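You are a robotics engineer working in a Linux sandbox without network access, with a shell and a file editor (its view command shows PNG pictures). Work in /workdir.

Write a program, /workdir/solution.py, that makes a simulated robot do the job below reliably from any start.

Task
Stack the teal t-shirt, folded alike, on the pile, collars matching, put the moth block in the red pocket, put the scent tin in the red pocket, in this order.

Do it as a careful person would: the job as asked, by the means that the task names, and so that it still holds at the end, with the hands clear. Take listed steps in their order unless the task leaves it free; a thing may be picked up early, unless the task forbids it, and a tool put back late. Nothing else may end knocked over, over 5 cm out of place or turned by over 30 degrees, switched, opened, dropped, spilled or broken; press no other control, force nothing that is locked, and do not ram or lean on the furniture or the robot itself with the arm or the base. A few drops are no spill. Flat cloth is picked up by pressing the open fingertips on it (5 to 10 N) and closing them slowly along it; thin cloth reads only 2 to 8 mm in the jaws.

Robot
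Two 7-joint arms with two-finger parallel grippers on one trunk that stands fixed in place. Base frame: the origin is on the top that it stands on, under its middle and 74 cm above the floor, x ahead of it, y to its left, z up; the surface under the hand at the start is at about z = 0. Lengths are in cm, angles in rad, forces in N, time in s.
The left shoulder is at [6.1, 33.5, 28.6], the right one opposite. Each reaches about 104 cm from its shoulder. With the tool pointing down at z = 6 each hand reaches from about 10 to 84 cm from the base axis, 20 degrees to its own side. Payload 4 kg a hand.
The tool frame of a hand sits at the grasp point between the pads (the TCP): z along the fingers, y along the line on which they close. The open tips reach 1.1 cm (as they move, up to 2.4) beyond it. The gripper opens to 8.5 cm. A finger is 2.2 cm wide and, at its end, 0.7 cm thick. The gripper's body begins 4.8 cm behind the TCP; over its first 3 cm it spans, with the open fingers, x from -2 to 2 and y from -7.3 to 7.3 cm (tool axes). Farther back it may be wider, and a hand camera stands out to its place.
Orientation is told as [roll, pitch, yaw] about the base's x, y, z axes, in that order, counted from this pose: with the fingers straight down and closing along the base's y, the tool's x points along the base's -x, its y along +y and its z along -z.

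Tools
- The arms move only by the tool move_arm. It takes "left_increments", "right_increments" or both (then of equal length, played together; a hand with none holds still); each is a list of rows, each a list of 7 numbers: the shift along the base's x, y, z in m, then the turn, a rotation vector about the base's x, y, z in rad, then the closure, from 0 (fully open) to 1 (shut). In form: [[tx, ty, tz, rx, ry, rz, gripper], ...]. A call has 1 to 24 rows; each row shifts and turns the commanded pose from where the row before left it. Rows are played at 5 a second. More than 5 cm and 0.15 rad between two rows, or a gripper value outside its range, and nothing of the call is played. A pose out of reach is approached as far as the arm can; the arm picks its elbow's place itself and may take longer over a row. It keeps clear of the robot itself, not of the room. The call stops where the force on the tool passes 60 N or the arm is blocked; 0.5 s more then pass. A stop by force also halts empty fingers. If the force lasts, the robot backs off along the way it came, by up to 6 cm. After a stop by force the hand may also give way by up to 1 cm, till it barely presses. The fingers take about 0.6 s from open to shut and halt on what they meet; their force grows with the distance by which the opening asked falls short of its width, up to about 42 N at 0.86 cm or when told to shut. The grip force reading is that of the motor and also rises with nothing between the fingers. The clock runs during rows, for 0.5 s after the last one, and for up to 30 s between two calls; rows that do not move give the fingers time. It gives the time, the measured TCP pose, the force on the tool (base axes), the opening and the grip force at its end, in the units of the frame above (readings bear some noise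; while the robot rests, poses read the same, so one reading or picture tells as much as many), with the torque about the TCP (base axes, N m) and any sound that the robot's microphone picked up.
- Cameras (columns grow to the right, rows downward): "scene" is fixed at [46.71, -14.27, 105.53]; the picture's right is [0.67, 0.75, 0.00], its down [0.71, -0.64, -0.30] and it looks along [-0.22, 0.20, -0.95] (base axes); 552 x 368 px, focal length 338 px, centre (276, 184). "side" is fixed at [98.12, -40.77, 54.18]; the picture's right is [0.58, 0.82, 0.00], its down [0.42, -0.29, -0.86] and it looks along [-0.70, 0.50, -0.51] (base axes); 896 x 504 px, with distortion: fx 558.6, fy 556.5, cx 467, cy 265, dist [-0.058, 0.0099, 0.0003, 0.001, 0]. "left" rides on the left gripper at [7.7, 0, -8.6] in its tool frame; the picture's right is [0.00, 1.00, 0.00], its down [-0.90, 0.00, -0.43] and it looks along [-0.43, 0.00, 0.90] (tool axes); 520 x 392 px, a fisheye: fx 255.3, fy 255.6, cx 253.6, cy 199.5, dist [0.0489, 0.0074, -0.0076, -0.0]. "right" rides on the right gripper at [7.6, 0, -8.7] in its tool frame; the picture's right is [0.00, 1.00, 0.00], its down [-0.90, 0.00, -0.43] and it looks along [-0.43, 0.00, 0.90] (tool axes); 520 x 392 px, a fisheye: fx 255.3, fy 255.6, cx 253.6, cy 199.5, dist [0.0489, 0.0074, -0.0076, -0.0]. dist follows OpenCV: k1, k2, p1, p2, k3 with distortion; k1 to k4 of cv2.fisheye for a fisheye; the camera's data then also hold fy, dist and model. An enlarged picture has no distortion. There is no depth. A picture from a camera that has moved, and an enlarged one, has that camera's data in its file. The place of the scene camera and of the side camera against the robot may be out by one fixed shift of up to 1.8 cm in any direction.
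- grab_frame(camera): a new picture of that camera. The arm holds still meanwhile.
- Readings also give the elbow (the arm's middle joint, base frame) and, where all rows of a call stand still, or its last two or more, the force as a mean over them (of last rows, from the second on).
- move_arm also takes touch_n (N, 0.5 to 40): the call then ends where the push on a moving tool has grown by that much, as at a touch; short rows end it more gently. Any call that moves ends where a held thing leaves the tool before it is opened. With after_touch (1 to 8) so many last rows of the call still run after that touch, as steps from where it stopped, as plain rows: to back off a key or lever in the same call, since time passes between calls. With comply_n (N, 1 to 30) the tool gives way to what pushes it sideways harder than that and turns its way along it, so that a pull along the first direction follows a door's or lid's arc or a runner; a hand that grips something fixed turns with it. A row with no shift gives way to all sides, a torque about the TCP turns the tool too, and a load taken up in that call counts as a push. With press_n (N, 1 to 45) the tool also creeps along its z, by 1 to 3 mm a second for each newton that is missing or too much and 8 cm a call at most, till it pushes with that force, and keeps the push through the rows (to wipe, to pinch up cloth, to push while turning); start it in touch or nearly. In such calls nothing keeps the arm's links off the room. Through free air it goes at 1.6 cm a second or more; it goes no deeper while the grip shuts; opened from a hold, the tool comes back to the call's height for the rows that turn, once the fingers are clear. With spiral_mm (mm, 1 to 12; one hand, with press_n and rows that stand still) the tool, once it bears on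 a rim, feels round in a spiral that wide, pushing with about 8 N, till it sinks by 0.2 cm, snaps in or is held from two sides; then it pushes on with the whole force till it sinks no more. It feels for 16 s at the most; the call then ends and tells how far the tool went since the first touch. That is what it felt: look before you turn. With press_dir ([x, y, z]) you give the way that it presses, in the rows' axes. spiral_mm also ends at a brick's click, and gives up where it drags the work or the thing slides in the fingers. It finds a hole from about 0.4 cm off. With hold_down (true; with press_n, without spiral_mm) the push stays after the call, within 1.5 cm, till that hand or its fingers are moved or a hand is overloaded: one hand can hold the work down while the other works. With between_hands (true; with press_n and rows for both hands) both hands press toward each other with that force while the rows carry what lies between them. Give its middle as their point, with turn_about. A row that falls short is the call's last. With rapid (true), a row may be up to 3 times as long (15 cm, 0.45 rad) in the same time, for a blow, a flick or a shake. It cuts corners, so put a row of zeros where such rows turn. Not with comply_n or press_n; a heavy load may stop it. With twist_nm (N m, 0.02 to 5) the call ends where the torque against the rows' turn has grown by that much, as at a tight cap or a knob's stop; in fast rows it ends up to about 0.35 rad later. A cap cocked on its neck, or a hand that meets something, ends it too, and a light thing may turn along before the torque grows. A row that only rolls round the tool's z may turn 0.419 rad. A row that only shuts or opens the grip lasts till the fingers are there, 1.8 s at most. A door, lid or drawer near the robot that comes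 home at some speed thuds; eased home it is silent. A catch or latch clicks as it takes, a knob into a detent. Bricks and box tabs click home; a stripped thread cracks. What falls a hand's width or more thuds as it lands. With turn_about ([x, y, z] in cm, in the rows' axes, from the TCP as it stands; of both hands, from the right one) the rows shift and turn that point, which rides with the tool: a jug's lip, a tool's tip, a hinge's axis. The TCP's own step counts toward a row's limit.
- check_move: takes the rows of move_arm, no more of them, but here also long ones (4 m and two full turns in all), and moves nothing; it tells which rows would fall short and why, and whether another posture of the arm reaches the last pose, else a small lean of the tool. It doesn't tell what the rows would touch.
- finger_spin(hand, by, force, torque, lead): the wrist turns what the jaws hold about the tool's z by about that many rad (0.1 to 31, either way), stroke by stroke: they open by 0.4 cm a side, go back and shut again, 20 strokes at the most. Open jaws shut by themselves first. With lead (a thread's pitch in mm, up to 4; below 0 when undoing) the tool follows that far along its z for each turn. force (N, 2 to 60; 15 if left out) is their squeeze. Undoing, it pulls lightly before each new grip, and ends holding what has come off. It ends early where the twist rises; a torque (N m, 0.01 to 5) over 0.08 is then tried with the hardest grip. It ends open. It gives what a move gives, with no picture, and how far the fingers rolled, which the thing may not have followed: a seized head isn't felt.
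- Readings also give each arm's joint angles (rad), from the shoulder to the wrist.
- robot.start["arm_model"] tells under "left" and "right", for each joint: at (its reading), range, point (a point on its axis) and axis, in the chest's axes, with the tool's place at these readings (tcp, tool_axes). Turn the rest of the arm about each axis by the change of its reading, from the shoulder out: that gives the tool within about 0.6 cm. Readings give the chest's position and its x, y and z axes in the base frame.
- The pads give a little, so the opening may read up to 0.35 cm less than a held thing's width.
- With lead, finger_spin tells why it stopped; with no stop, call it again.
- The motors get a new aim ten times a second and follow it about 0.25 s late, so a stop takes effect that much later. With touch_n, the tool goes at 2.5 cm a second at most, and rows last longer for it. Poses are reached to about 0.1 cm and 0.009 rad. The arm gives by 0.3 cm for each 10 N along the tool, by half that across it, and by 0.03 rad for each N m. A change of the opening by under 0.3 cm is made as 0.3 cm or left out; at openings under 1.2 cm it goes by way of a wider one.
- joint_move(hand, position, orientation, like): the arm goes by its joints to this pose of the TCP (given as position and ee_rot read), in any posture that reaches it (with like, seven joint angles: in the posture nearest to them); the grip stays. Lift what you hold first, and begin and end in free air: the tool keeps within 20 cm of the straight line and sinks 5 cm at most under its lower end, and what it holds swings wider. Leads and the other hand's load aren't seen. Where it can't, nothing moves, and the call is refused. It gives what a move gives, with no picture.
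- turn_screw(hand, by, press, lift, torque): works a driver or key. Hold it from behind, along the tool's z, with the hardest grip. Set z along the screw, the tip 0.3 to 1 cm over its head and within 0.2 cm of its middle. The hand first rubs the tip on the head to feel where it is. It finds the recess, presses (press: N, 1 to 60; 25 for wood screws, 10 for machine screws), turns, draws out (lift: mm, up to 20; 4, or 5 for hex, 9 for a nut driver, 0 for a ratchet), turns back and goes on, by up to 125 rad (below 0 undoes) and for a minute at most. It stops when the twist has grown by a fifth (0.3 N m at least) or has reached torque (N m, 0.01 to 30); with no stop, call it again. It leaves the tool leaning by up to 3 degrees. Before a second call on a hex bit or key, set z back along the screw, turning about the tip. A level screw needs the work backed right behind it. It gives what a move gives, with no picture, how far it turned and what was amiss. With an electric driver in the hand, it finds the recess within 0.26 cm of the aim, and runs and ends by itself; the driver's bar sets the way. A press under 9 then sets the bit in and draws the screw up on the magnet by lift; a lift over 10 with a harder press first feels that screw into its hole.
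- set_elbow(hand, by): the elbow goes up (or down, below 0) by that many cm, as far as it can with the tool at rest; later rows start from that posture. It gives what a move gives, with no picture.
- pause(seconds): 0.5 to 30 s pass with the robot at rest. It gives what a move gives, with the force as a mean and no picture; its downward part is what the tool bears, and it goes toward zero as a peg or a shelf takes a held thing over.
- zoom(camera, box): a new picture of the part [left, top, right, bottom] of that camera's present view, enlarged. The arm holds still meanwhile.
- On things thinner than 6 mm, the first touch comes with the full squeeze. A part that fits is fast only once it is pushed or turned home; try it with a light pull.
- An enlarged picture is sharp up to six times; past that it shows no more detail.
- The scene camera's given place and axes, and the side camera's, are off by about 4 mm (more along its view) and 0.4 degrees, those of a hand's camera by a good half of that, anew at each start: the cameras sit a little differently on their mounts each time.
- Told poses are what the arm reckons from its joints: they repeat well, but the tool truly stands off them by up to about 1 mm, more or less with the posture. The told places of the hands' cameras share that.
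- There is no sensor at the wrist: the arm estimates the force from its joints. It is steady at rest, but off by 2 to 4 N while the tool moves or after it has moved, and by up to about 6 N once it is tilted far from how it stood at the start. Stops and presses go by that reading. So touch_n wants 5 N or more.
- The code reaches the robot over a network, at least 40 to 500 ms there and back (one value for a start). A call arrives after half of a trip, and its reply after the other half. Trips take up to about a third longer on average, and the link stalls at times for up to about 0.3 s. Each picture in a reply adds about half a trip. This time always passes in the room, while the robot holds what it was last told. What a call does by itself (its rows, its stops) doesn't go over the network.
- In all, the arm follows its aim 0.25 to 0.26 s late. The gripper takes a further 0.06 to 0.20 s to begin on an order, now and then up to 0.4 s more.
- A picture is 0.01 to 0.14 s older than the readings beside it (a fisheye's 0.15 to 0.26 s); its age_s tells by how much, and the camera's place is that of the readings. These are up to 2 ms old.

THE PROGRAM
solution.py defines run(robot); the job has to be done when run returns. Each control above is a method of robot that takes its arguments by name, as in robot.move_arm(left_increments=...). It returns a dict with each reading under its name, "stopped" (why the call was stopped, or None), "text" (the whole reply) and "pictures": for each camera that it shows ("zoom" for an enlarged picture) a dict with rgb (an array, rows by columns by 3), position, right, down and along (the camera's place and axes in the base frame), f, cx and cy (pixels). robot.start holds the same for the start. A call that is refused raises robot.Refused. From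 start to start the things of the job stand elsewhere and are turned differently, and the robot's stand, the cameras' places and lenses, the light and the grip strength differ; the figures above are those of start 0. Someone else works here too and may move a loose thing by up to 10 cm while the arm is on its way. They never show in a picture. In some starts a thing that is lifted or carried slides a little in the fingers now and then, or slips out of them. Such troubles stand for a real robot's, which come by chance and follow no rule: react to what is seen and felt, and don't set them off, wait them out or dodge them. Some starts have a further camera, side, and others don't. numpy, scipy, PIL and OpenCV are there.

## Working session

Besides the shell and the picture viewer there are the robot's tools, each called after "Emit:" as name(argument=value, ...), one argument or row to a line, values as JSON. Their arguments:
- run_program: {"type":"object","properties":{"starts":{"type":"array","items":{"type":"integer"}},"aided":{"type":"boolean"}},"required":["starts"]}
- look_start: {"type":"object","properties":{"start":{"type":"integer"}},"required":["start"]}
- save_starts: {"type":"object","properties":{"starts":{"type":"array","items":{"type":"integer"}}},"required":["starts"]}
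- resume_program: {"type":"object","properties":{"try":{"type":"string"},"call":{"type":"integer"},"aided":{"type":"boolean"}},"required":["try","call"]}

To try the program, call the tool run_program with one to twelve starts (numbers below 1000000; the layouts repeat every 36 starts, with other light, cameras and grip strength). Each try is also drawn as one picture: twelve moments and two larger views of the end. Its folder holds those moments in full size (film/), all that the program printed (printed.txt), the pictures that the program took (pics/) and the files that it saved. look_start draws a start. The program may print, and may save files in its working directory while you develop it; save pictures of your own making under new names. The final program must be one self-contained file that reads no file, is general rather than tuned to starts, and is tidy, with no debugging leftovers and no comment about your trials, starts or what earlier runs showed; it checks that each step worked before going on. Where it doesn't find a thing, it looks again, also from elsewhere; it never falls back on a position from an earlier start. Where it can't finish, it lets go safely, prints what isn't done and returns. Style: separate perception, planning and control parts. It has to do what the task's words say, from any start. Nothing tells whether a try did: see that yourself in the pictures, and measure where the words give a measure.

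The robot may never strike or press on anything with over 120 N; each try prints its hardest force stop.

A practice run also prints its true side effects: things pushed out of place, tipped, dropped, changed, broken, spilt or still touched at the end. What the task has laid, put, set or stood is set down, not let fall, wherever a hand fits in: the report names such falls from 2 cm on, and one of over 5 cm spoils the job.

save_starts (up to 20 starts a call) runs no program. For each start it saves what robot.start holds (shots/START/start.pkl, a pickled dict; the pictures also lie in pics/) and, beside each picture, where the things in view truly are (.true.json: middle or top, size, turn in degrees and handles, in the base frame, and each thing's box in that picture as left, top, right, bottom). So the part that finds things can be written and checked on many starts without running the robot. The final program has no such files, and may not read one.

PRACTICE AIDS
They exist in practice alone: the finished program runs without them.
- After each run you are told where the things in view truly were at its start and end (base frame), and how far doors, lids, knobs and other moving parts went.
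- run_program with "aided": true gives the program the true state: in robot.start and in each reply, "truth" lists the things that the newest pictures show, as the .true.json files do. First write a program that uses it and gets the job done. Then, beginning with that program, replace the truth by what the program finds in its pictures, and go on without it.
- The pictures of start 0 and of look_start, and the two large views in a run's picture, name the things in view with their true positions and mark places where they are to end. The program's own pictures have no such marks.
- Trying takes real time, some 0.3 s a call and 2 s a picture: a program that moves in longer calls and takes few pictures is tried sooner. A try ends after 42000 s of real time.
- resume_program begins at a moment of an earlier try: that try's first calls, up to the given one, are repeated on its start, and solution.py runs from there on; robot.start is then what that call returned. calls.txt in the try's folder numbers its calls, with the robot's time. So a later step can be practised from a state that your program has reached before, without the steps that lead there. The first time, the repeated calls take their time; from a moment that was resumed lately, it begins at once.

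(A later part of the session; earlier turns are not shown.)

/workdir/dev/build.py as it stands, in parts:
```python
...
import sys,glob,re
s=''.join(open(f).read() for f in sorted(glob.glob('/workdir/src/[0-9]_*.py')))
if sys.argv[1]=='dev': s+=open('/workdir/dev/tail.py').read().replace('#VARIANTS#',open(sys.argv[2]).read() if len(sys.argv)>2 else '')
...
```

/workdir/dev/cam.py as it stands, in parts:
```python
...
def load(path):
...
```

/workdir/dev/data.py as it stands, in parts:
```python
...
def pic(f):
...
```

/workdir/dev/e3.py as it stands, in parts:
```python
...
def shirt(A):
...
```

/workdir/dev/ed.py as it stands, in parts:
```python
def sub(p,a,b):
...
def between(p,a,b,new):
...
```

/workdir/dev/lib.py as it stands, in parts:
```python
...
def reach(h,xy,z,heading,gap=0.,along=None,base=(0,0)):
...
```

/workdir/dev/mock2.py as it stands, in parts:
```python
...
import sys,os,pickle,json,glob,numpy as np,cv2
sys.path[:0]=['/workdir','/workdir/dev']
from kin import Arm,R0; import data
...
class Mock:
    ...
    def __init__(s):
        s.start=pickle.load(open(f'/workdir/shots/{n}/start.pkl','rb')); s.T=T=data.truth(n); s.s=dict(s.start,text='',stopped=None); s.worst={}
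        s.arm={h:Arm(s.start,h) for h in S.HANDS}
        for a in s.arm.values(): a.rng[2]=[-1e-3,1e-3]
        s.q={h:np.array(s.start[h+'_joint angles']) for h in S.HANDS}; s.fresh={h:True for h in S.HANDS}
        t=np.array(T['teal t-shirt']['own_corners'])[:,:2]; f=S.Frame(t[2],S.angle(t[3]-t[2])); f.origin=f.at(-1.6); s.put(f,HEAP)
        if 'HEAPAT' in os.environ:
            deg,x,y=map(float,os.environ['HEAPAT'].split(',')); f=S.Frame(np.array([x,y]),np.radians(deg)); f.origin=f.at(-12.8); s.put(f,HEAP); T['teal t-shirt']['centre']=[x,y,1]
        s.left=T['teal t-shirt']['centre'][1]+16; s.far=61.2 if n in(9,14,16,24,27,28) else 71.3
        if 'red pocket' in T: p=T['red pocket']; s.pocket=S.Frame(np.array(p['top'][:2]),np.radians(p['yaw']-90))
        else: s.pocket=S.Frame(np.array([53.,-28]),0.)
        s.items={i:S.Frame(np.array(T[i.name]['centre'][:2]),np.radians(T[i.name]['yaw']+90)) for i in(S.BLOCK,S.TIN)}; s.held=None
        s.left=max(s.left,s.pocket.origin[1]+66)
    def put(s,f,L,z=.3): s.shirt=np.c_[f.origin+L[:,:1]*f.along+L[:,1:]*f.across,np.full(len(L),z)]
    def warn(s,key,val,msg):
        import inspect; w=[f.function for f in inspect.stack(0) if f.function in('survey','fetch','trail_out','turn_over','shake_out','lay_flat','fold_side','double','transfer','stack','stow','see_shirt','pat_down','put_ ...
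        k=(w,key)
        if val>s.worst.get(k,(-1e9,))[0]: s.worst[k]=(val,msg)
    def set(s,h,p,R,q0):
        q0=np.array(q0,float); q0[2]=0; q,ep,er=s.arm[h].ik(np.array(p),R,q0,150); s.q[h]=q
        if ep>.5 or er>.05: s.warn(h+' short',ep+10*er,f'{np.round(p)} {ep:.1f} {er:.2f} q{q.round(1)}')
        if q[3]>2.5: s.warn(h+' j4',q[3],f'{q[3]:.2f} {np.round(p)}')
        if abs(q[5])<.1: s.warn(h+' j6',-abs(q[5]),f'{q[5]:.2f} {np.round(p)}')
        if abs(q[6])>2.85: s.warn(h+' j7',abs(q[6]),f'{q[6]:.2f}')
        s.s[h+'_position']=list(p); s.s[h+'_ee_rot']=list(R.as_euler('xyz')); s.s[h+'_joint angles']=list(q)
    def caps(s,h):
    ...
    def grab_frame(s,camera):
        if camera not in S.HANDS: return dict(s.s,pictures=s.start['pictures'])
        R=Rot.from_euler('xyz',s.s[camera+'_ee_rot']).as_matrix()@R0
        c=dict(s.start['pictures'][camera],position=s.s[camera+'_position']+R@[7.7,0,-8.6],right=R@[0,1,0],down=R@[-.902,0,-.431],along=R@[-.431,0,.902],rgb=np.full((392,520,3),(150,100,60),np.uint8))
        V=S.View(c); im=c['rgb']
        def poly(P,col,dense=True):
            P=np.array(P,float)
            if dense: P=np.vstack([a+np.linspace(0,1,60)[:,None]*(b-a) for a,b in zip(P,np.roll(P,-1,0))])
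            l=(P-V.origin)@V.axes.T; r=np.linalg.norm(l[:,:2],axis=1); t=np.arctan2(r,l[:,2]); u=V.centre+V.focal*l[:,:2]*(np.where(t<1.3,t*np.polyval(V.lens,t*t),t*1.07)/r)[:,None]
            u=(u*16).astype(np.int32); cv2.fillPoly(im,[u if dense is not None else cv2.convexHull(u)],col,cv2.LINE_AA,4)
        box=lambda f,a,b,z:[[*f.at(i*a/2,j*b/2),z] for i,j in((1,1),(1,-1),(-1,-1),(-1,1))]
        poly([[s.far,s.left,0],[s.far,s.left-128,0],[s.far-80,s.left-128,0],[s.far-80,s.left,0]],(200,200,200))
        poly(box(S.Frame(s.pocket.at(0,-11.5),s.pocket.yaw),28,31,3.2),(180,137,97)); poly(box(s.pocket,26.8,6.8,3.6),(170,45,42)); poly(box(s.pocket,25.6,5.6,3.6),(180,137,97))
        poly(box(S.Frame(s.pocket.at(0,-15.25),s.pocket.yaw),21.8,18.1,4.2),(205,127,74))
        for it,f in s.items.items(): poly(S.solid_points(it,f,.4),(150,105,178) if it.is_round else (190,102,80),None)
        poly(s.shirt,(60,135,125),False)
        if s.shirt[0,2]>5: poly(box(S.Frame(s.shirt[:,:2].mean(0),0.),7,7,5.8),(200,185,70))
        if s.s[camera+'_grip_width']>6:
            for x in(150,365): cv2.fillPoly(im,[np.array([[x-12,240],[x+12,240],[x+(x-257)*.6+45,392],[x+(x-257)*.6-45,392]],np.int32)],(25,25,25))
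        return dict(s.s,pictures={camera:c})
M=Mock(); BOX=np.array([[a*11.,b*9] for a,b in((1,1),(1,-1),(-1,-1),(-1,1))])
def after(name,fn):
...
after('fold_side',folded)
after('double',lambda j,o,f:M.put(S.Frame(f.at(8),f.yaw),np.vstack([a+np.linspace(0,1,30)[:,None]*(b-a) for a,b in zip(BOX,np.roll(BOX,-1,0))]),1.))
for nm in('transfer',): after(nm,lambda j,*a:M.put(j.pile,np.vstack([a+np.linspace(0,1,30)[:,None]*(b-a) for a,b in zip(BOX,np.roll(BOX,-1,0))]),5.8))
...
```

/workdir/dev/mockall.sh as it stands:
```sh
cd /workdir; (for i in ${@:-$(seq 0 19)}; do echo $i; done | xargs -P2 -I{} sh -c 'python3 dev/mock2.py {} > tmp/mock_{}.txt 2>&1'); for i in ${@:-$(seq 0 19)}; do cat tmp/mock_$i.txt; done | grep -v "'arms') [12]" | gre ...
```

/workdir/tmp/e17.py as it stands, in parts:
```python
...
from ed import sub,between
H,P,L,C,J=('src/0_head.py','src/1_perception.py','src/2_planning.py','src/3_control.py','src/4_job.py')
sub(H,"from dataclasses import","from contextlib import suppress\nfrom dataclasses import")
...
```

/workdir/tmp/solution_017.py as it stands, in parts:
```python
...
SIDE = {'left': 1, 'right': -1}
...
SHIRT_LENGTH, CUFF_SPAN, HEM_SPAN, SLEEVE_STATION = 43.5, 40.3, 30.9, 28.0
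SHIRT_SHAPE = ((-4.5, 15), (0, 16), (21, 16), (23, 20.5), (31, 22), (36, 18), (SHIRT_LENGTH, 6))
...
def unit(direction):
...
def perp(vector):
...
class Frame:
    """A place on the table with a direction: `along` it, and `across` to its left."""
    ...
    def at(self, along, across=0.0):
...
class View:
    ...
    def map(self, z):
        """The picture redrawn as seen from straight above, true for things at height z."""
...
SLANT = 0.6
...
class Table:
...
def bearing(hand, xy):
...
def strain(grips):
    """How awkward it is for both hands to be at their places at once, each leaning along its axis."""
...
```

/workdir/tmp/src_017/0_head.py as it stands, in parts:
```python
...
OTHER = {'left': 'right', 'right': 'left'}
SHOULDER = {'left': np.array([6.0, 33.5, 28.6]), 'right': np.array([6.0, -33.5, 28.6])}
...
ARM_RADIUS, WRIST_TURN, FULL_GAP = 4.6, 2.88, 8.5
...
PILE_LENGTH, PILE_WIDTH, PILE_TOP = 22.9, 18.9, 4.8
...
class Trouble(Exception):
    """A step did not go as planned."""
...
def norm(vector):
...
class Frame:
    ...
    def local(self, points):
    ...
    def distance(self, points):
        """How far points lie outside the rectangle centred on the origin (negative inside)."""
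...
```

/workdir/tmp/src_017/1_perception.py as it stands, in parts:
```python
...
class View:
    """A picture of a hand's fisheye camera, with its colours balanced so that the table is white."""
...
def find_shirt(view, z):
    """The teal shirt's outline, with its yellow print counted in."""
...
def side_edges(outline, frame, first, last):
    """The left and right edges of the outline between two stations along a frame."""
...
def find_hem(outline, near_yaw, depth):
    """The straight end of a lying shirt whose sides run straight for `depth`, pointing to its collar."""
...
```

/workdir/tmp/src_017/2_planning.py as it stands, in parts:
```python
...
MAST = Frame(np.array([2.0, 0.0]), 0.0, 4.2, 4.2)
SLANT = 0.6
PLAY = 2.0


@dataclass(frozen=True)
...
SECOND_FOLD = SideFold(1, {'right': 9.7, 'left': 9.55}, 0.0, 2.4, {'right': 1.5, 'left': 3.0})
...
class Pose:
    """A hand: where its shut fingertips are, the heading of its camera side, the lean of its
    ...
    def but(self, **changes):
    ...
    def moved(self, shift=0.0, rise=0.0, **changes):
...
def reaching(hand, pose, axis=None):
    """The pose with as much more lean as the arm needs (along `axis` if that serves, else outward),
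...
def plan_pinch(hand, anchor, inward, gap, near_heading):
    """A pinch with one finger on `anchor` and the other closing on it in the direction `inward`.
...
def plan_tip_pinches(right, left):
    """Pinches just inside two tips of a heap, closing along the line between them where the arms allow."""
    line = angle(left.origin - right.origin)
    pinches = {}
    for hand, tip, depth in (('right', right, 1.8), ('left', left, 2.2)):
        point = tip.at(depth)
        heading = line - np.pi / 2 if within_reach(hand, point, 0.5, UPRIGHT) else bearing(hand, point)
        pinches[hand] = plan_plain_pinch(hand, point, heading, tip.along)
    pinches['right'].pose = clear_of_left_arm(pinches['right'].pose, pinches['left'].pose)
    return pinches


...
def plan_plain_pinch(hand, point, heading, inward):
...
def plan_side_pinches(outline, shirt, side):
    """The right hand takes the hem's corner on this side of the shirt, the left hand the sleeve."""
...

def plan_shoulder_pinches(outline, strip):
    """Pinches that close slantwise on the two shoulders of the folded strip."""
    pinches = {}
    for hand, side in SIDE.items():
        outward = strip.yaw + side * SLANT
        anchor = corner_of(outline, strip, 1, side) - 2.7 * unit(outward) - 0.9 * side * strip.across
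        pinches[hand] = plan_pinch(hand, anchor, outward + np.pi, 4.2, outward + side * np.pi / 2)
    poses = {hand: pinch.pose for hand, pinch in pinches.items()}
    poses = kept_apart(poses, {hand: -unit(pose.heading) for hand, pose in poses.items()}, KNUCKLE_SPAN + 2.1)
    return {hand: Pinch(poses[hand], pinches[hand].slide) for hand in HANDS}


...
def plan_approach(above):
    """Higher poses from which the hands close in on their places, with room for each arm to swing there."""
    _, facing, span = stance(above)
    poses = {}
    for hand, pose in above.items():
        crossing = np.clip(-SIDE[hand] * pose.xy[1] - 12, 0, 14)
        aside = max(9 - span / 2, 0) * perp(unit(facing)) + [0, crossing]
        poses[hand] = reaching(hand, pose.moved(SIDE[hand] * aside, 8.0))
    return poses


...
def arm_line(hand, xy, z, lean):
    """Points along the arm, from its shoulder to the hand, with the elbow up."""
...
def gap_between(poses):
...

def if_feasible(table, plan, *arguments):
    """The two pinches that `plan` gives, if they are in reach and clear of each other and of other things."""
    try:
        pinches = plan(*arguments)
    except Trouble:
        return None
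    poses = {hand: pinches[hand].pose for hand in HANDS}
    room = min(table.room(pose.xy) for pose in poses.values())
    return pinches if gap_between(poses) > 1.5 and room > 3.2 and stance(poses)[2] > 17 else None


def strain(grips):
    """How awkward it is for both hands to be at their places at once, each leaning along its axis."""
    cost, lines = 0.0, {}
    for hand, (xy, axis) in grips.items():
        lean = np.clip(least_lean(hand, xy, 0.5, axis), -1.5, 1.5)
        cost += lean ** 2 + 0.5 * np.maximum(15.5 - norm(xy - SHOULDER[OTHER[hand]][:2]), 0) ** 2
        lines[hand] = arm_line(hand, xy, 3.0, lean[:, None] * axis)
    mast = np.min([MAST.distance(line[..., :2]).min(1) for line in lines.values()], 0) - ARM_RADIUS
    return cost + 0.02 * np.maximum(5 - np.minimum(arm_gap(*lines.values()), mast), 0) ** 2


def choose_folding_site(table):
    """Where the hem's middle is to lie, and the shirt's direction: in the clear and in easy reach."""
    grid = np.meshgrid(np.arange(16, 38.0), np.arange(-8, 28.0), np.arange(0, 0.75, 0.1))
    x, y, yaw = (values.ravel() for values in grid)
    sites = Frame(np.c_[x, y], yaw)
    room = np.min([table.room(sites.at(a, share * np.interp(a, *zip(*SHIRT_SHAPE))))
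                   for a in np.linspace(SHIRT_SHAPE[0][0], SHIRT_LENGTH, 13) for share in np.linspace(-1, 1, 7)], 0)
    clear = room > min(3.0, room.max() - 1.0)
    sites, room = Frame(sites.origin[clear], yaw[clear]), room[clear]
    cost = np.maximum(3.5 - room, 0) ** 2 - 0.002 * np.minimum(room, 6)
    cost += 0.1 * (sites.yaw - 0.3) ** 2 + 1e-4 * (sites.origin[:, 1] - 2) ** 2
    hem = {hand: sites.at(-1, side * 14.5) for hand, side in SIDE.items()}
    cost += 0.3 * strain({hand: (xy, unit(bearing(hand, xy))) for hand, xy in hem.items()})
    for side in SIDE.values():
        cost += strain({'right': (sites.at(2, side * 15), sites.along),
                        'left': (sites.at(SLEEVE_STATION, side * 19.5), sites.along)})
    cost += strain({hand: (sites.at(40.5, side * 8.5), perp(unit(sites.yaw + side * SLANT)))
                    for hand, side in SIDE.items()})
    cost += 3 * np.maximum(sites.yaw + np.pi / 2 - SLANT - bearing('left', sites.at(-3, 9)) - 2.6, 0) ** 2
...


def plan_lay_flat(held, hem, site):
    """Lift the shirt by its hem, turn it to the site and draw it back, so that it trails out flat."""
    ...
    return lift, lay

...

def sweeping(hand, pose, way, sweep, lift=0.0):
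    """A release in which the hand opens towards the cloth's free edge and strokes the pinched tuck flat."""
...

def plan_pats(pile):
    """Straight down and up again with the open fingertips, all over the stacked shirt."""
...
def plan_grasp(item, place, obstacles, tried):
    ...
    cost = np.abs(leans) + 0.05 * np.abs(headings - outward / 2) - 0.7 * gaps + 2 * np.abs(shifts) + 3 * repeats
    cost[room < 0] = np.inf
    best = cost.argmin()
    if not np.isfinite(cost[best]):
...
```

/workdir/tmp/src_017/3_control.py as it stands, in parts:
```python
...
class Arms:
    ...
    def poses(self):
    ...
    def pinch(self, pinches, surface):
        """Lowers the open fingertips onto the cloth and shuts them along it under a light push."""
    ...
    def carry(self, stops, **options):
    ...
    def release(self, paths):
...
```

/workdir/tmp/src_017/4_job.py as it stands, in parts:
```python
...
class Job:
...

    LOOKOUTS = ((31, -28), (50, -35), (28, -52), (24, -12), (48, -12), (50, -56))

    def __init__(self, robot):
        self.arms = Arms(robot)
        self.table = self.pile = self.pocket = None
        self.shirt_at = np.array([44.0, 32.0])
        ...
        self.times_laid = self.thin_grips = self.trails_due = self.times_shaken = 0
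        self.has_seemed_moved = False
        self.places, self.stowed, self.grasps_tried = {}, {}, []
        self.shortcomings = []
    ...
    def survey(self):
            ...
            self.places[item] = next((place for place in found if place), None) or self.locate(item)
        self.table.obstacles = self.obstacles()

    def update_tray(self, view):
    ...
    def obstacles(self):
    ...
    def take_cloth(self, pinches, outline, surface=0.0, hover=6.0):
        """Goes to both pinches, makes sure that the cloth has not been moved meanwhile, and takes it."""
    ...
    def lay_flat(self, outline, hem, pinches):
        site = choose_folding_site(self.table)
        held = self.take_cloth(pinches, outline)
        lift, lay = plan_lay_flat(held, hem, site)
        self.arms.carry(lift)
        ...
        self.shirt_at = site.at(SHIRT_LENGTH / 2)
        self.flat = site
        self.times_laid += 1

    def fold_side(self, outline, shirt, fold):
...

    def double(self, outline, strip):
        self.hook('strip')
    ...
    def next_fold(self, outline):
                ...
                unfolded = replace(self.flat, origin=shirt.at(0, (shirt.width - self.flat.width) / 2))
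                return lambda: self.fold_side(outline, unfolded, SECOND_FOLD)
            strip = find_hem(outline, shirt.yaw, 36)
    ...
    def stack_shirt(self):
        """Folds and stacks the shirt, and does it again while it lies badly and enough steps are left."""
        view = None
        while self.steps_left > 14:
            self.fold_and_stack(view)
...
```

View /workdir/tmp/m2.png

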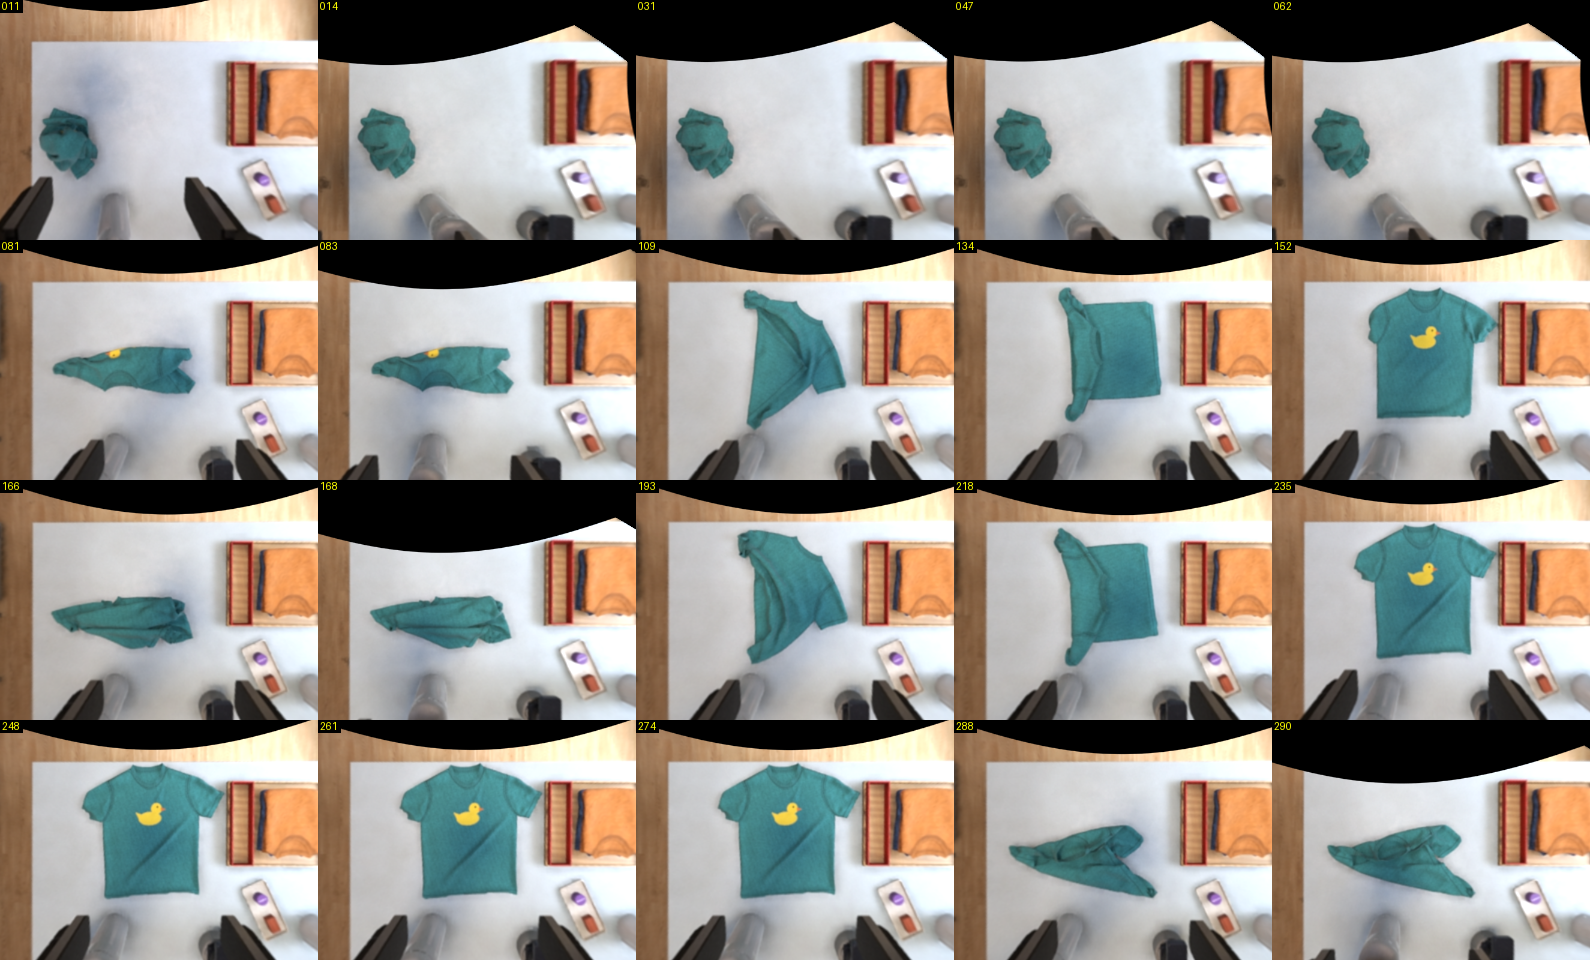

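```bash
cd /workdir && cat dev/ed.py && cat > tmp/site.py <<'E'
import sys,pickle,importlib.util,numpy as np
spec=importlib.util.spec_from_file_location('S','/workdir/tmp/solution_017.py'); S=importlib.util.module_from_spec(spec); sys.modules['S']=S; spec.loader.exec_module(S)
from S import *
def terms(table,ymax):
    grid = np.meshgrid(np.arange(16, 38.0), np.arange(-8, 28.0), np.arange(0, ymax, 0.1))
    x, y, yaw = (values.ravel() for values in grid)
    sites = Frame(np.c_[x, y], yaw)
    room = np.min([table.room(sites.at(a, share * np.interp(a, *zip(*SHIRT_SHAPE))))
                   for a in np.linspace(SHIRT_SHAPE[0][0], SHIRT_LENGTH, 13) for share in np.linspace(-1, 1, 7)], 0)
    clear = room > min(1.0, room.max() - 1.0)
    sites, room = Frame(sites.origin[clear], yaw[clear]), room[clear]
    T=[np.maximum(3.5 - room, 0) ** 2 - 0.002 * np.minimum(room, 6), 0.1 * (sites.yaw - 0.3) ** 2 + 1e-4 * (sites.origin[:, 1] - 2) ** 2]
    hem = {hand: sites.at(-1, side * 14.5) for hand, side in SIDE.items()}
    T.append(0.3 * strain({hand: (xy, unit(bearing(hand, xy))) for hand, xy in hem.items()}))
    for side in SIDE.values():
        T.append(strain({'right': (sites.at(2, side * 15), sites.along),'left': (sites.at(SLEEVE_STATION, side * 19.5), sites.along)}))
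    T.append(strain({hand: (sites.at(40.5, side * 8.5), perp(unit(sites.yaw + side * SLANT))) for hand, side in SIDE.items()}))
    T.append(3 * np.maximum(sites.yaw + np.pi / 2 - SLANT - bearing('left', sites.at(-3, 9)) - 2.6, 0) ** 2)
    return sites,room,np.array(T)
for n in map(int,sys.argv[1:]):
    far,left,obs=pickle.load(open(f'/workdir/tmp/dry_start{n}/table.pkl','rb')); t=Table(far,left,[Frame(**o) for o in obs])
    s,room,T=terms(t,1.75); c=T.sum(0); print(n)
    for yw in np.unique(s.yaw):
        k=np.where(s.yaw==yw)[0]; b=k[c[k].argmin()]
        if c[b]<c.min()+(4 if n in(27,28) else .15): print('  %.1f'%yw,s.origin[b],'room %.1f'%room[b],'cost %.2f'%c[b],T[:,b].round(2))
E
python3 tmp/site.py 28 27 16 9 14 0 10 17 19
```

```text
def sub(p,a,b):
    p='/workdir/'+p; s=open(p).read(); assert s.count(a)>=1,(p,a); open(p,'w').write(s.replace(a,b))
def between(p,a,b,new):
    p='/workdir/'+p; s=open(p).read(); i=s.index(a); j=s.index(b,i); open(p,'w').write(s[:i]+new+s[j:])
28
  0.0 [18. 21.] room 1.7 cost 5.20 [3.24 0.05 0.07 1.85 0.   0.   0.  ]
  0.9 [24. 11.] room 2.4 cost 5.68 [1.2  0.04 0.03 1.66 0.   2.25 0.48]
  1.0 [25. 11.] room 3.0 cost 3.84 [0.24 0.06 0.03 0.55 0.   2.25 0.72]
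  1.1 [26. 11.] room 3.7 cost 3.60 [-0.01  0.07  0.02  0.27  0.    2.25  0.99]
  1.2 [28. 13.] room 3.7 cost 3.57 [-0.01  0.09  0.02  0.2   0.    2.25  1.02]
  1.3 [30. 16.] room 4.0 cost 3.47 [-0.01  0.12  0.02  0.14  0.    2.25  0.95]
  1.4 [33. 18.] room 3.6 cost 3.32 [-0.01  0.15  0.01  0.06  0.    2.25  0.86]
  1.5 [36. 19.] room 3.2 cost 3.49 [0.09 0.17 0.01 0.06 0.   2.25 0.91]
  1.6 [37. 19.] room 3.3 cost 3.84 [0.02 0.2  0.   0.12 0.   2.25 1.26]
  1.7 [37. 19.] room 2.2 cost 6.27 [1.82 0.22 0.   0.23 0.   2.25 1.75]
27
  1.4 [34. 25.] room 2.6 cost 4.51 [0.88 0.17 0.03 0.96 0.   2.25 0.2 ]
  1.5 [36. 27.] room 3.4 cost 2.74 [-0.    0.21  0.03  0.    0.03  2.25  0.22]
  1.6 [37. 27.] room 4.4 cost 3.02 [-0.01  0.23  0.02  0.01  0.07  2.25  0.45]
  1.7 [37. 27.] room 3.4 cost 3.47 [-0.    0.26  0.02  0.04  0.12  2.25  0.79]
16
  0.7 [21.  7.] room 3.2 cost 0.89 [0.09 0.02 0.03 0.28 0.   0.14 0.33]
9
  0.5 [19.  6.] room 3.1 cost 0.47 [0.12 0.01 0.03 0.23 0.   0.01 0.08]
  0.6 [20.  4.] room 3.5 cost 0.48 [-0.01  0.01  0.01  0.2   0.    0.03  0.23]
14
  0.1 [16.  7.] room 3.3 cost 0.20 [0.03 0.01 0.04 0.12 0.   0.   0.  ]
  0.2 [16.  5.] room 3.4 cost 0.17 [0.01 0.   0.03 0.13 0.   0.   0.  ]
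  0.3 [16.  5.] room 3.8 cost 0.25 [-0.01  0.    0.03  0.23  0.    0.    0.  ]
  0.4 [17.  4.] room 3.5 cost 0.31 [-0.01  0.    0.02  0.24  0.    0.    0.05]
0
  0.1 [26. 18.] room 3.5 cost 0.25 [-0.01  0.03  0.02  0.17  0.    0.04  0.  ]
  0.2 [26. 17.] room 3.6 cost 0.28 [-0.01  0.02  0.03  0.16  0.    0.08  0.  ]
10
  0.0 [26. 18.] room 3.9 cost 0.19 [-0.01  0.03  0.01  0.14  0.    0.01  0.  ]
  0.1 [26. 17.] room 3.5 cost 0.22 [-0.01  0.03  0.02  0.15  0.    0.03  0.  ]
  0.2 [26. 16.] room 3.5 cost 0.24 [-0.01  0.02  0.03  0.13  0.    0.07  0.  ]
17
  0.1 [26. 17.] room 3.4 cost 0.23 [0.01 0.03 0.02 0.15 0.   0.03 0.  ]
  0.2 [26. 17.] room 3.6 cost 0.28 [-0.01  0.02  0.03  0.16  0.    0.08  0.  ]
  0.3 [26. 15.] room 3.4 cost 0.34 [0.01 0.02 0.03 0.16 0.   0.12 0.  ]
19
  0.1 [26. 19.] room 3.5 cost 0.28 [-0.01  0.03  0.02  0.18  0.    0.05  0.  ]
  0.2 [26. 16.] room 3.6 cost 0.24 [-0.01  0.02  0.03  0.13  0.    0.07  0.  ]
  0.3 [26. 14.] room 3.8 cost 0.26 [-0.01  0.01  0.03  0.12  0.    0.1   0.  ]
  0.4 [27. 14.] room 3.5 cost 0.36 [-0.01  0.02  0.03  0.09  0.    0.23  0.  ]
```

```bash
cd /workdir && python3 - <<'E'
import sys; sys.path.insert(0,'dev')
from ed import sub,between
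P='src/2_planning.py'; J='src/4_job.py'
sub(P,"""        pinches[hand] = plan_plain_pinch(hand, point, heading, tip.along)
    pinches['right'].pose""","""        for swerve in np.arange(0, 1.3, 0.15):
            pinches[hand] = plan_plain_pinch(hand, point, heading - SIDE[hand] * swerve, tip.along)
            if gap_to_other_base(hand, pinches[hand].pose) > 5.5:
                break
    pinches['right'].pose""")
sub(P,"def if_feasible(",'''def gap_to_other_base(hand, pose):
    line = arm_line(hand, pose.xy[None], 3.0, pose.lean[None])
    return norm(line[..., :2] - SHOULDER[OTHER[hand]][:2]).min() - 2 * ARM_RADIUS


def gap_to_mast(lines):
    return MAST.distance(lines[..., :2]).min(1) - ARM_RADIUS


def if_feasible(''')
sub(P,"    mast = np.min([MAST.distance(line[..., :2]).min(1) for line in lines.values()], 0) - ARM_RADIUS\n","    mast = np.min([gap_to_mast(line) for line in lines.values()], 0)\n")
sub(P,"""        aside = max(9 - span / 2, 0) * perp(unit(facing)) + [0, crossing]
        poses[hand] = reaching(hand, pose.moved(SIDE[hand] * aside, 8.0))
""","""        aside = max(9 - span / 2, 0) * perp(unit(facing)) + [0, crossing]
        past_base = max(26 - pose.xy[0], 0) if -SIDE[hand] * pose.xy[1] > SHOULDER['left'][1] else 0
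        poses[hand] = reaching(hand, pose.moved(SIDE[hand] * aside + [past_base, 0], 8.0))
""")
between(P,"def choose_folding_site(","def plan_lay_flat(",'''def awkwardness(sites):
    """How hard the arms would find it to lay and fold the shirt at each of these sites."""
    cost = 0.1 * (sites.yaw - 0.3) ** 2 + 1e-4 * (sites.origin[:, 1] - 2) ** 2
    hem = {hand: sites.at(-1, side * 14.5) for hand, side in SIDE.items()}
    cost += 0.3 * strain({hand: (xy, unit(bearing(hand, xy))) for hand, xy in hem.items()})
    for side in SIDE.values():
        cost += strain({'right': (sites.at(2, side * 15), sites.along),
                        'left': (sites.at(SLEEVE_STATION, side * 19.5), sites.along)})
    cost += strain({hand: (sites.at(40.5, side * 8.5), perp(unit(sites.yaw + side * SLANT)))
                    for hand, side in SIDE.items()})
    return cost + 3 * np.maximum(sites.yaw + np.pi / 2 - SLANT - bearing('left', sites.at(-3, 9)) - 2.6, 0) ** 2


def choose_folding_site(table):
    """Where the hem's middle is to lie, and the shirt's direction: in the clear and in easy reach."""
    grid = np.meshgrid(np.arange(16, 38.0), np.arange(-8, 28.0), np.arange(0, 0.75, 0.1))
    x, y, yaw = (values.ravel() for values in grid)
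    sites = Frame(np.c_[x, y], yaw)
    room = np.min([table.room(sites.at(a, share * np.interp(a, *zip(*SHIRT_SHAPE))))
                   for a in np.linspace(SHIRT_SHAPE[0][0], SHIRT_LENGTH, 13) for share in np.linspace(-1, 1, 7)], 0)
    if room.max() < 0.5:
        raise Trouble('there is no room to fold the shirt within reach of both hands')
    clear = room > min(3.0, room.max() - 1.0)
    sites, room = Frame(sites.origin[clear], yaw[clear]), room[clear]
    best = np.argmin(awkwardness(sites) + np.maximum(3.5 - room, 0) ** 2 - 0.002 * np.minimum(room, 6))
    return Frame(sites.origin[best], sites.yaw[best])


def choose_site_aside(table, shirt):
    """A better site to the right, in the room that the shirt's first fold has freed."""
    shift, turn = (values.ravel() for values in np.meshgrid(np.arange(0, 17.0), np.arange(0, 0.32, 0.04)))
    sites = Frame(shirt.at(0, -shift[:, None]), shirt.yaw + turn)
    edge = [(station, -PILE_WIDTH / 2) for station in np.linspace(0, 40, 9)]
    strokes = [(station, -PILE_WIDTH / 2 - 5) for station in EDGE_STATIONS.values()]
    room = np.min([obstacle.distance(sites.at(*point)) for point in edge + strokes for obstacle in table.obstacles], 0)
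    best = np.argmin(awkwardness(sites) + np.maximum(2.5 - room, 0) ** 2)
    return replace(shirt, origin=sites.origin[best], yaw=sites.yaw[best])


''')
sub(P,"PLAY = 2.0\n","PLAY = 2.0\nEDGE_STATIONS = {'right': 4.0, 'left': 34.0}\n")
sub(P,"def plan_shoulder_pinches(",'''def plan_edge_pinches(outline, shirt):
    """Both hands on the edge that the first fold has made."""
    pinches = {}
    for hand, station in EDGE_STATIONS.items():
        edge = side_edges(outline, shirt, station - 1, station + 1.1)[:, 2].mean()
        pinches[hand] = plan_pinch(hand, shirt.at(station, edge + 2.2), shirt.yaw + np.pi / 2, 3.6, shirt.yaw)
    return pinches


def plan_shoulder_pinches(''')
sub(P,"def sweeping(",'''def plan_slide(held, shirt, site):
    """Draw the lying shirt to another site."""
    return [{hand: reaching(hand, pose.moved(rise=0.8, xy=site.at(*shirt.local(pose.xy)),
                                             heading=pose.heading + site.yaw - shirt.yaw))
             for hand, pose in held.items()}]


def sweeping(''')
sub(P,"""    return [{hand: reaching(hand, pose.moved(rise=0.8, xy=site.at(*shirt.local(pose.xy)),
                                             heading=pose.heading + site.yaw - shirt.yaw))
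             for hand, pose in held.items()}]
""","""    lifted = {hand: pose.moved(rise=0.6) for hand, pose in held.items()}
    turn = site.yaw - shirt.yaw
    return [lifted, {hand: reaching(hand, pose.but(xy=site.at(*shirt.local(pose.xy)), heading=pose.heading + turn))
                     for hand, pose in lifted.items()}]
""")
sub(P,"""    cost[room < 0] = np.inf
""","""    lines = arm_line('right', hands.origin, 1.0, np.clip(leans, -1.5, 1.5)[:, None] * hands.along)
    cost[(room < 0) | (gap_to_mast(lines) < 0.5)] = np.inf
""")
sub(P,"def plan_pats(",'''def check_pile_in_reach(pile):
    for hand, side in SIDE.items():
        if norm(reaching(hand, Pose(pile.at(pile.length / 2, side * pile.width / 2), PILE_TOP, pile.yaw)).lean) > 1.0:
            raise Trouble('the pile is too far away for both hands')


def plan_pats(''')
sub(J,"""    def double(self, outline, strip):""",'''    def fold_second_side(self, outline, shirt):
        """If the arms would be in each other's way, the shirt is first drawn to the right by its folded edge."""
        pinches = plan_side_pinches(outline, shirt, SECOND_FOLD.side)
        if self.is_drawn_aside or gap_between({hand: pinch.pose for hand, pinch in pinches.items()}) > 0:
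            return self.fold_side(outline, shirt, SECOND_FOLD)
        site = choose_site_aside(self.table, shirt)
        held = self.take_cloth(plan_edge_pinches(outline, shirt), outline)
        self.arms.carry(plan_slide(held, shirt, site), step=2.5)
        self.arms.release({hand: sweeping(hand, pose, -site.across, 1.0) for hand, pose in self.arms.poses().items()})
        self.shirt_at, self.flat, self.is_drawn_aside = site.at(SHIRT_LENGTH / 2), site, True

    def double(self, outline, strip):''')
sub(J,"return lambda: self.fold_side(outline, unfolded, SECOND_FOLD)","return lambda: self.fold_second_side(outline, unfolded)")
sub(J,"        self.flat = site\n        self.times_laid += 1","        self.flat, self.is_drawn_aside = site, False\n        self.times_laid += 1")
sub(J,"self.has_seemed_moved = False\n        self.places,","self.has_seemed_moved = self.is_drawn_aside = False\n        self.places,")
sub(J,"(48, -12), (50, -56))","(48, -12), (50, -56), (50, 10), (66, 10))")
sub(J,"""        self.table.obstacles = self.obstacles()
""","""        self.table.obstacles = self.obstacles()
""")
sub(J,"""        view = None
        while self.steps_left > 14:""","""        check_pile_in_reach(self.pile)
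        self.site, view = choose_folding_site(self.table), None
        while self.steps_left > 14:""")
sub(J,"""        site = choose_folding_site(self.table)
        held = self.take_cloth(pinches, outline)
""","""        site = self.site
        held = self.take_cloth(pinches, outline)
""")
sub(J,"self.table = self.pile = self.pocket = None","self.table = self.pile = self.pocket = self.site = None")
# mock: the slide, and rotated tables
sub('dev/mock2.py',"after('double',","""_ps=S.plan_slide
def ps(held,a,b):
    M.put(b,a.local(M.shirt[:,:2])); print('SLIDE',a.origin.round(1),round(a.yaw,2),b.origin.round(1),round(b.yaw,2)); return _ps(held,a,b)
S.plan_slide=ps
after('double',""")
sub('dev/mock2.py',"'fold_side','double'","'fold_side','fold_second_side','double'")
sub('dev/mock2.py',"        s.left=max(s.left,s.pocket.origin[1]+66)\n","        s.left=max(s.left,s.pocket.origin[1]+66)\n        if n==25: s.far,s.left=100,36\n")
sub('dev/mock2.py',"[s.far-80,s.left-128,0],[s.far-80,s.left,0]","[-9,s.left-128,0],[-9,s.left,0]")
E
python3 dev/build.py dev dev/v0.py; bash dev/mockall.sh 28 27 25 16 | cut -c1-250; grep -E "FEAS|SITE" tmp/dry_start28/log.txt | cut -c1-200
```

```text
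28 SLIDE [18.1 21. ] 0.0 [18.1  7. ] 0.16 | Done. |  [18. 21.] 0.0 far 61 left 64 clock 120
     ('shake_out', 'arms') 0.4 ('upper', 'cam') L[43. 35. 27.] R[18. 27. 27.]
     ('lay_flat', 'right j7') -2.87
     ('lay_flat', 'lown') 2.7 ('knuckle', 'base') L[16. 35. 10.] R[14.  7. 10.]
     ('see_shirt', 'right j7') -2.87
     ('see_shirt', 'lown') 1.9 ('knuckle', 'base') L[16. 35. 15.] R[ 33. -36.  38.]
     ('double', 'arms') 0.4 ('fore', 'fore') L[14. 13.  4.] R[16. -0.  4.]
     ('double', 'left j4') 2.51 [21. 15. 11.]
     ('stow', 'rmast') -0.7 ('wrist', 'mast') L[33. 36. 38.] R[  6. -15.  12.]
27 Stopped: there is no room to fold the shirt within reach of both hands. | Not done: stacking the teal t-shirt on the pile; putting the moth block in the red pocket; putting the scent tin in the red pocket. |  [] clock 1
25 Stopped: the right hand cannot reach [89. 27.]. | Not done: stacking the teal t-shirt on the pile; putting the moth block in the red pocket; putting the scent tin in the red pocket. |  [] clock 1
16 Done. |  [21.  7.] 0.7 far 61 left 57 clock 115
     ('double', 'left j4') 2.51 [22. 17. 12.]
     ('double', 'left j7') -2.94
     ('see_shirt', 'left j7') -2.86
     ('transfer', 'left j7') -2.97
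SITE [18. 21.] 0.0 far 61 left 64
FEASIBLE plan_tip_pinches True {'right': [18.0, 45.0], 'left': [37.0, 52.0]} gap 3.4 room 8.3
FEASIBLE plan_hem_pinches True {'left': [27.0, 1.0], 'right': [55.0, 5.0]} gap 9.8 room 5.6
```

```bash
cd /workdir && cat > tmp/gaps.py <<'E'
import sys,glob; sys.path[:0]=['/workdir/dev','/workdir']
import data,numpy as np,types
S=types.ModuleType('S'); sys.modules['S']=S; exec(''.join(open(f).read() for f in sorted(glob.glob('/workdir/src/[0-9]_*.py'))),S.__dict__)
from dataclasses import replace
for d in sys.argv[1:]:
    flat=None; out=[]
    for f in sorted(glob.glob(d+'/pics/*_left.png'))[2:]:
        p=data.pic(f)
        if p['position'][2]<50: continue
        v=S.View(p); o=S.find_shirt(v,.3)
        if o is None: continue
        h=S.find_hem(o,flat.yaw if flat else .3,21)
        if h and h.length>39.5 and abs(h.yaw-.3)<.7:
            if h.width>29: flat=h; out.append(f'flat {h.origin.round(1)} {h.yaw:.2f}')
            elif flat and h.width>21.2:
                u=replace(flat,origin=h.at(0,(h.width-flat.width)/2)); P=S.plan_side_pinches(o,u,1); out.append('gap %.1f base %.1f'%(S.gap_between({k:q.pose for k,q in P.items()}),S.gap_to_other_base('right',P['right'].pose))); break
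    print(d[-12:],out)
E
ls -d runs/013_start* runs/017_start2[0-468] runs/017_start29 runs/017_start3* | xargs -P2 -n6 python3 tmp/gaps.py
```

```text
/013_start38 ['flat [26. 13.] 0.20', 'gap 3.4 base 10.5']
/013_start39 ['flat [22.6 -0.3] 0.28', 'gap 10.3 base 15.3']
/013_start40 ['flat [24.  -1.6] 0.28', 'gap 11.1 base 16.5']
/013_start44 ['flat [24.4 -0.6] 0.30', 'gap 11.0 base 16.0']
/013_start45 ['flat [19.2  6.8] 0.47', 'gap 4.9 base 6.0']
/013_start46 ['flat [25.9 17. ] 0.03', 'gap 2.4 base 11.8']
/013_start49 ['flat [24.7 -0.6] 0.27', 'gap 11.0 base 16.4']
/013_start50 ['flat [15.7  7. ] 0.11', 'gap 2.2 base 5.5']
/013_start52 []
/013_start54 ['flat [19.7 -2.7] 0.39', 'gap 11.3 base 14.6']
/013_start55 ['flat [25.5 15.6] 0.21', 'gap 2.0 base 9.2']
/013_start72 ['flat [26.6 17.8] 0.11', 'gap 2.2 base 10.9']
/017_start20 ['flat [21.6  0.9] 0.36', 'gap 10.0 base 13.6']
/017_start21 ['flat [24.8  5.3] 0.27', 'gap 7.0 base 12.2']
/017_start22 ['flat [23.7 -0.7] 0.28', 'gap 10.8 base 16.1']
/017_start23 ['flat [26.4 15.3] 0.10', 'gap 2.7 base 11.8']
/017_start24 ['flat [20.3  8. ] 0.32', 'gap 3.4 base 6.5']
/017_start26 ['flat [24.5 -0.9] 0.30', 'gap 11.1 base 16.4']
/017_start28 ['flat [16.3 20.2] -0.02', 'flat [17.2 20.2] 0.02', 'flat [17.2 20.2] 0.02', 'flat [17.2 20.2] 0.02', 'flat [17.2 20.2] 0.02', 'flat [17.6 19.6] 0.06', 'flat [17.  20.1] 0.11', 'gap -3.8 base 1.5']
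/017_start29 ['flat [24.5 -0.7] 0.30', 'gap 10.3 base 15.8']
/017_start30 ['flat [25.2  1.1] 0.27', 'gap 10.1 base 16.4']
/017_start31 ['flat [26.2  9.5] 0.10', 'gap 4.7 base 13.2']
```

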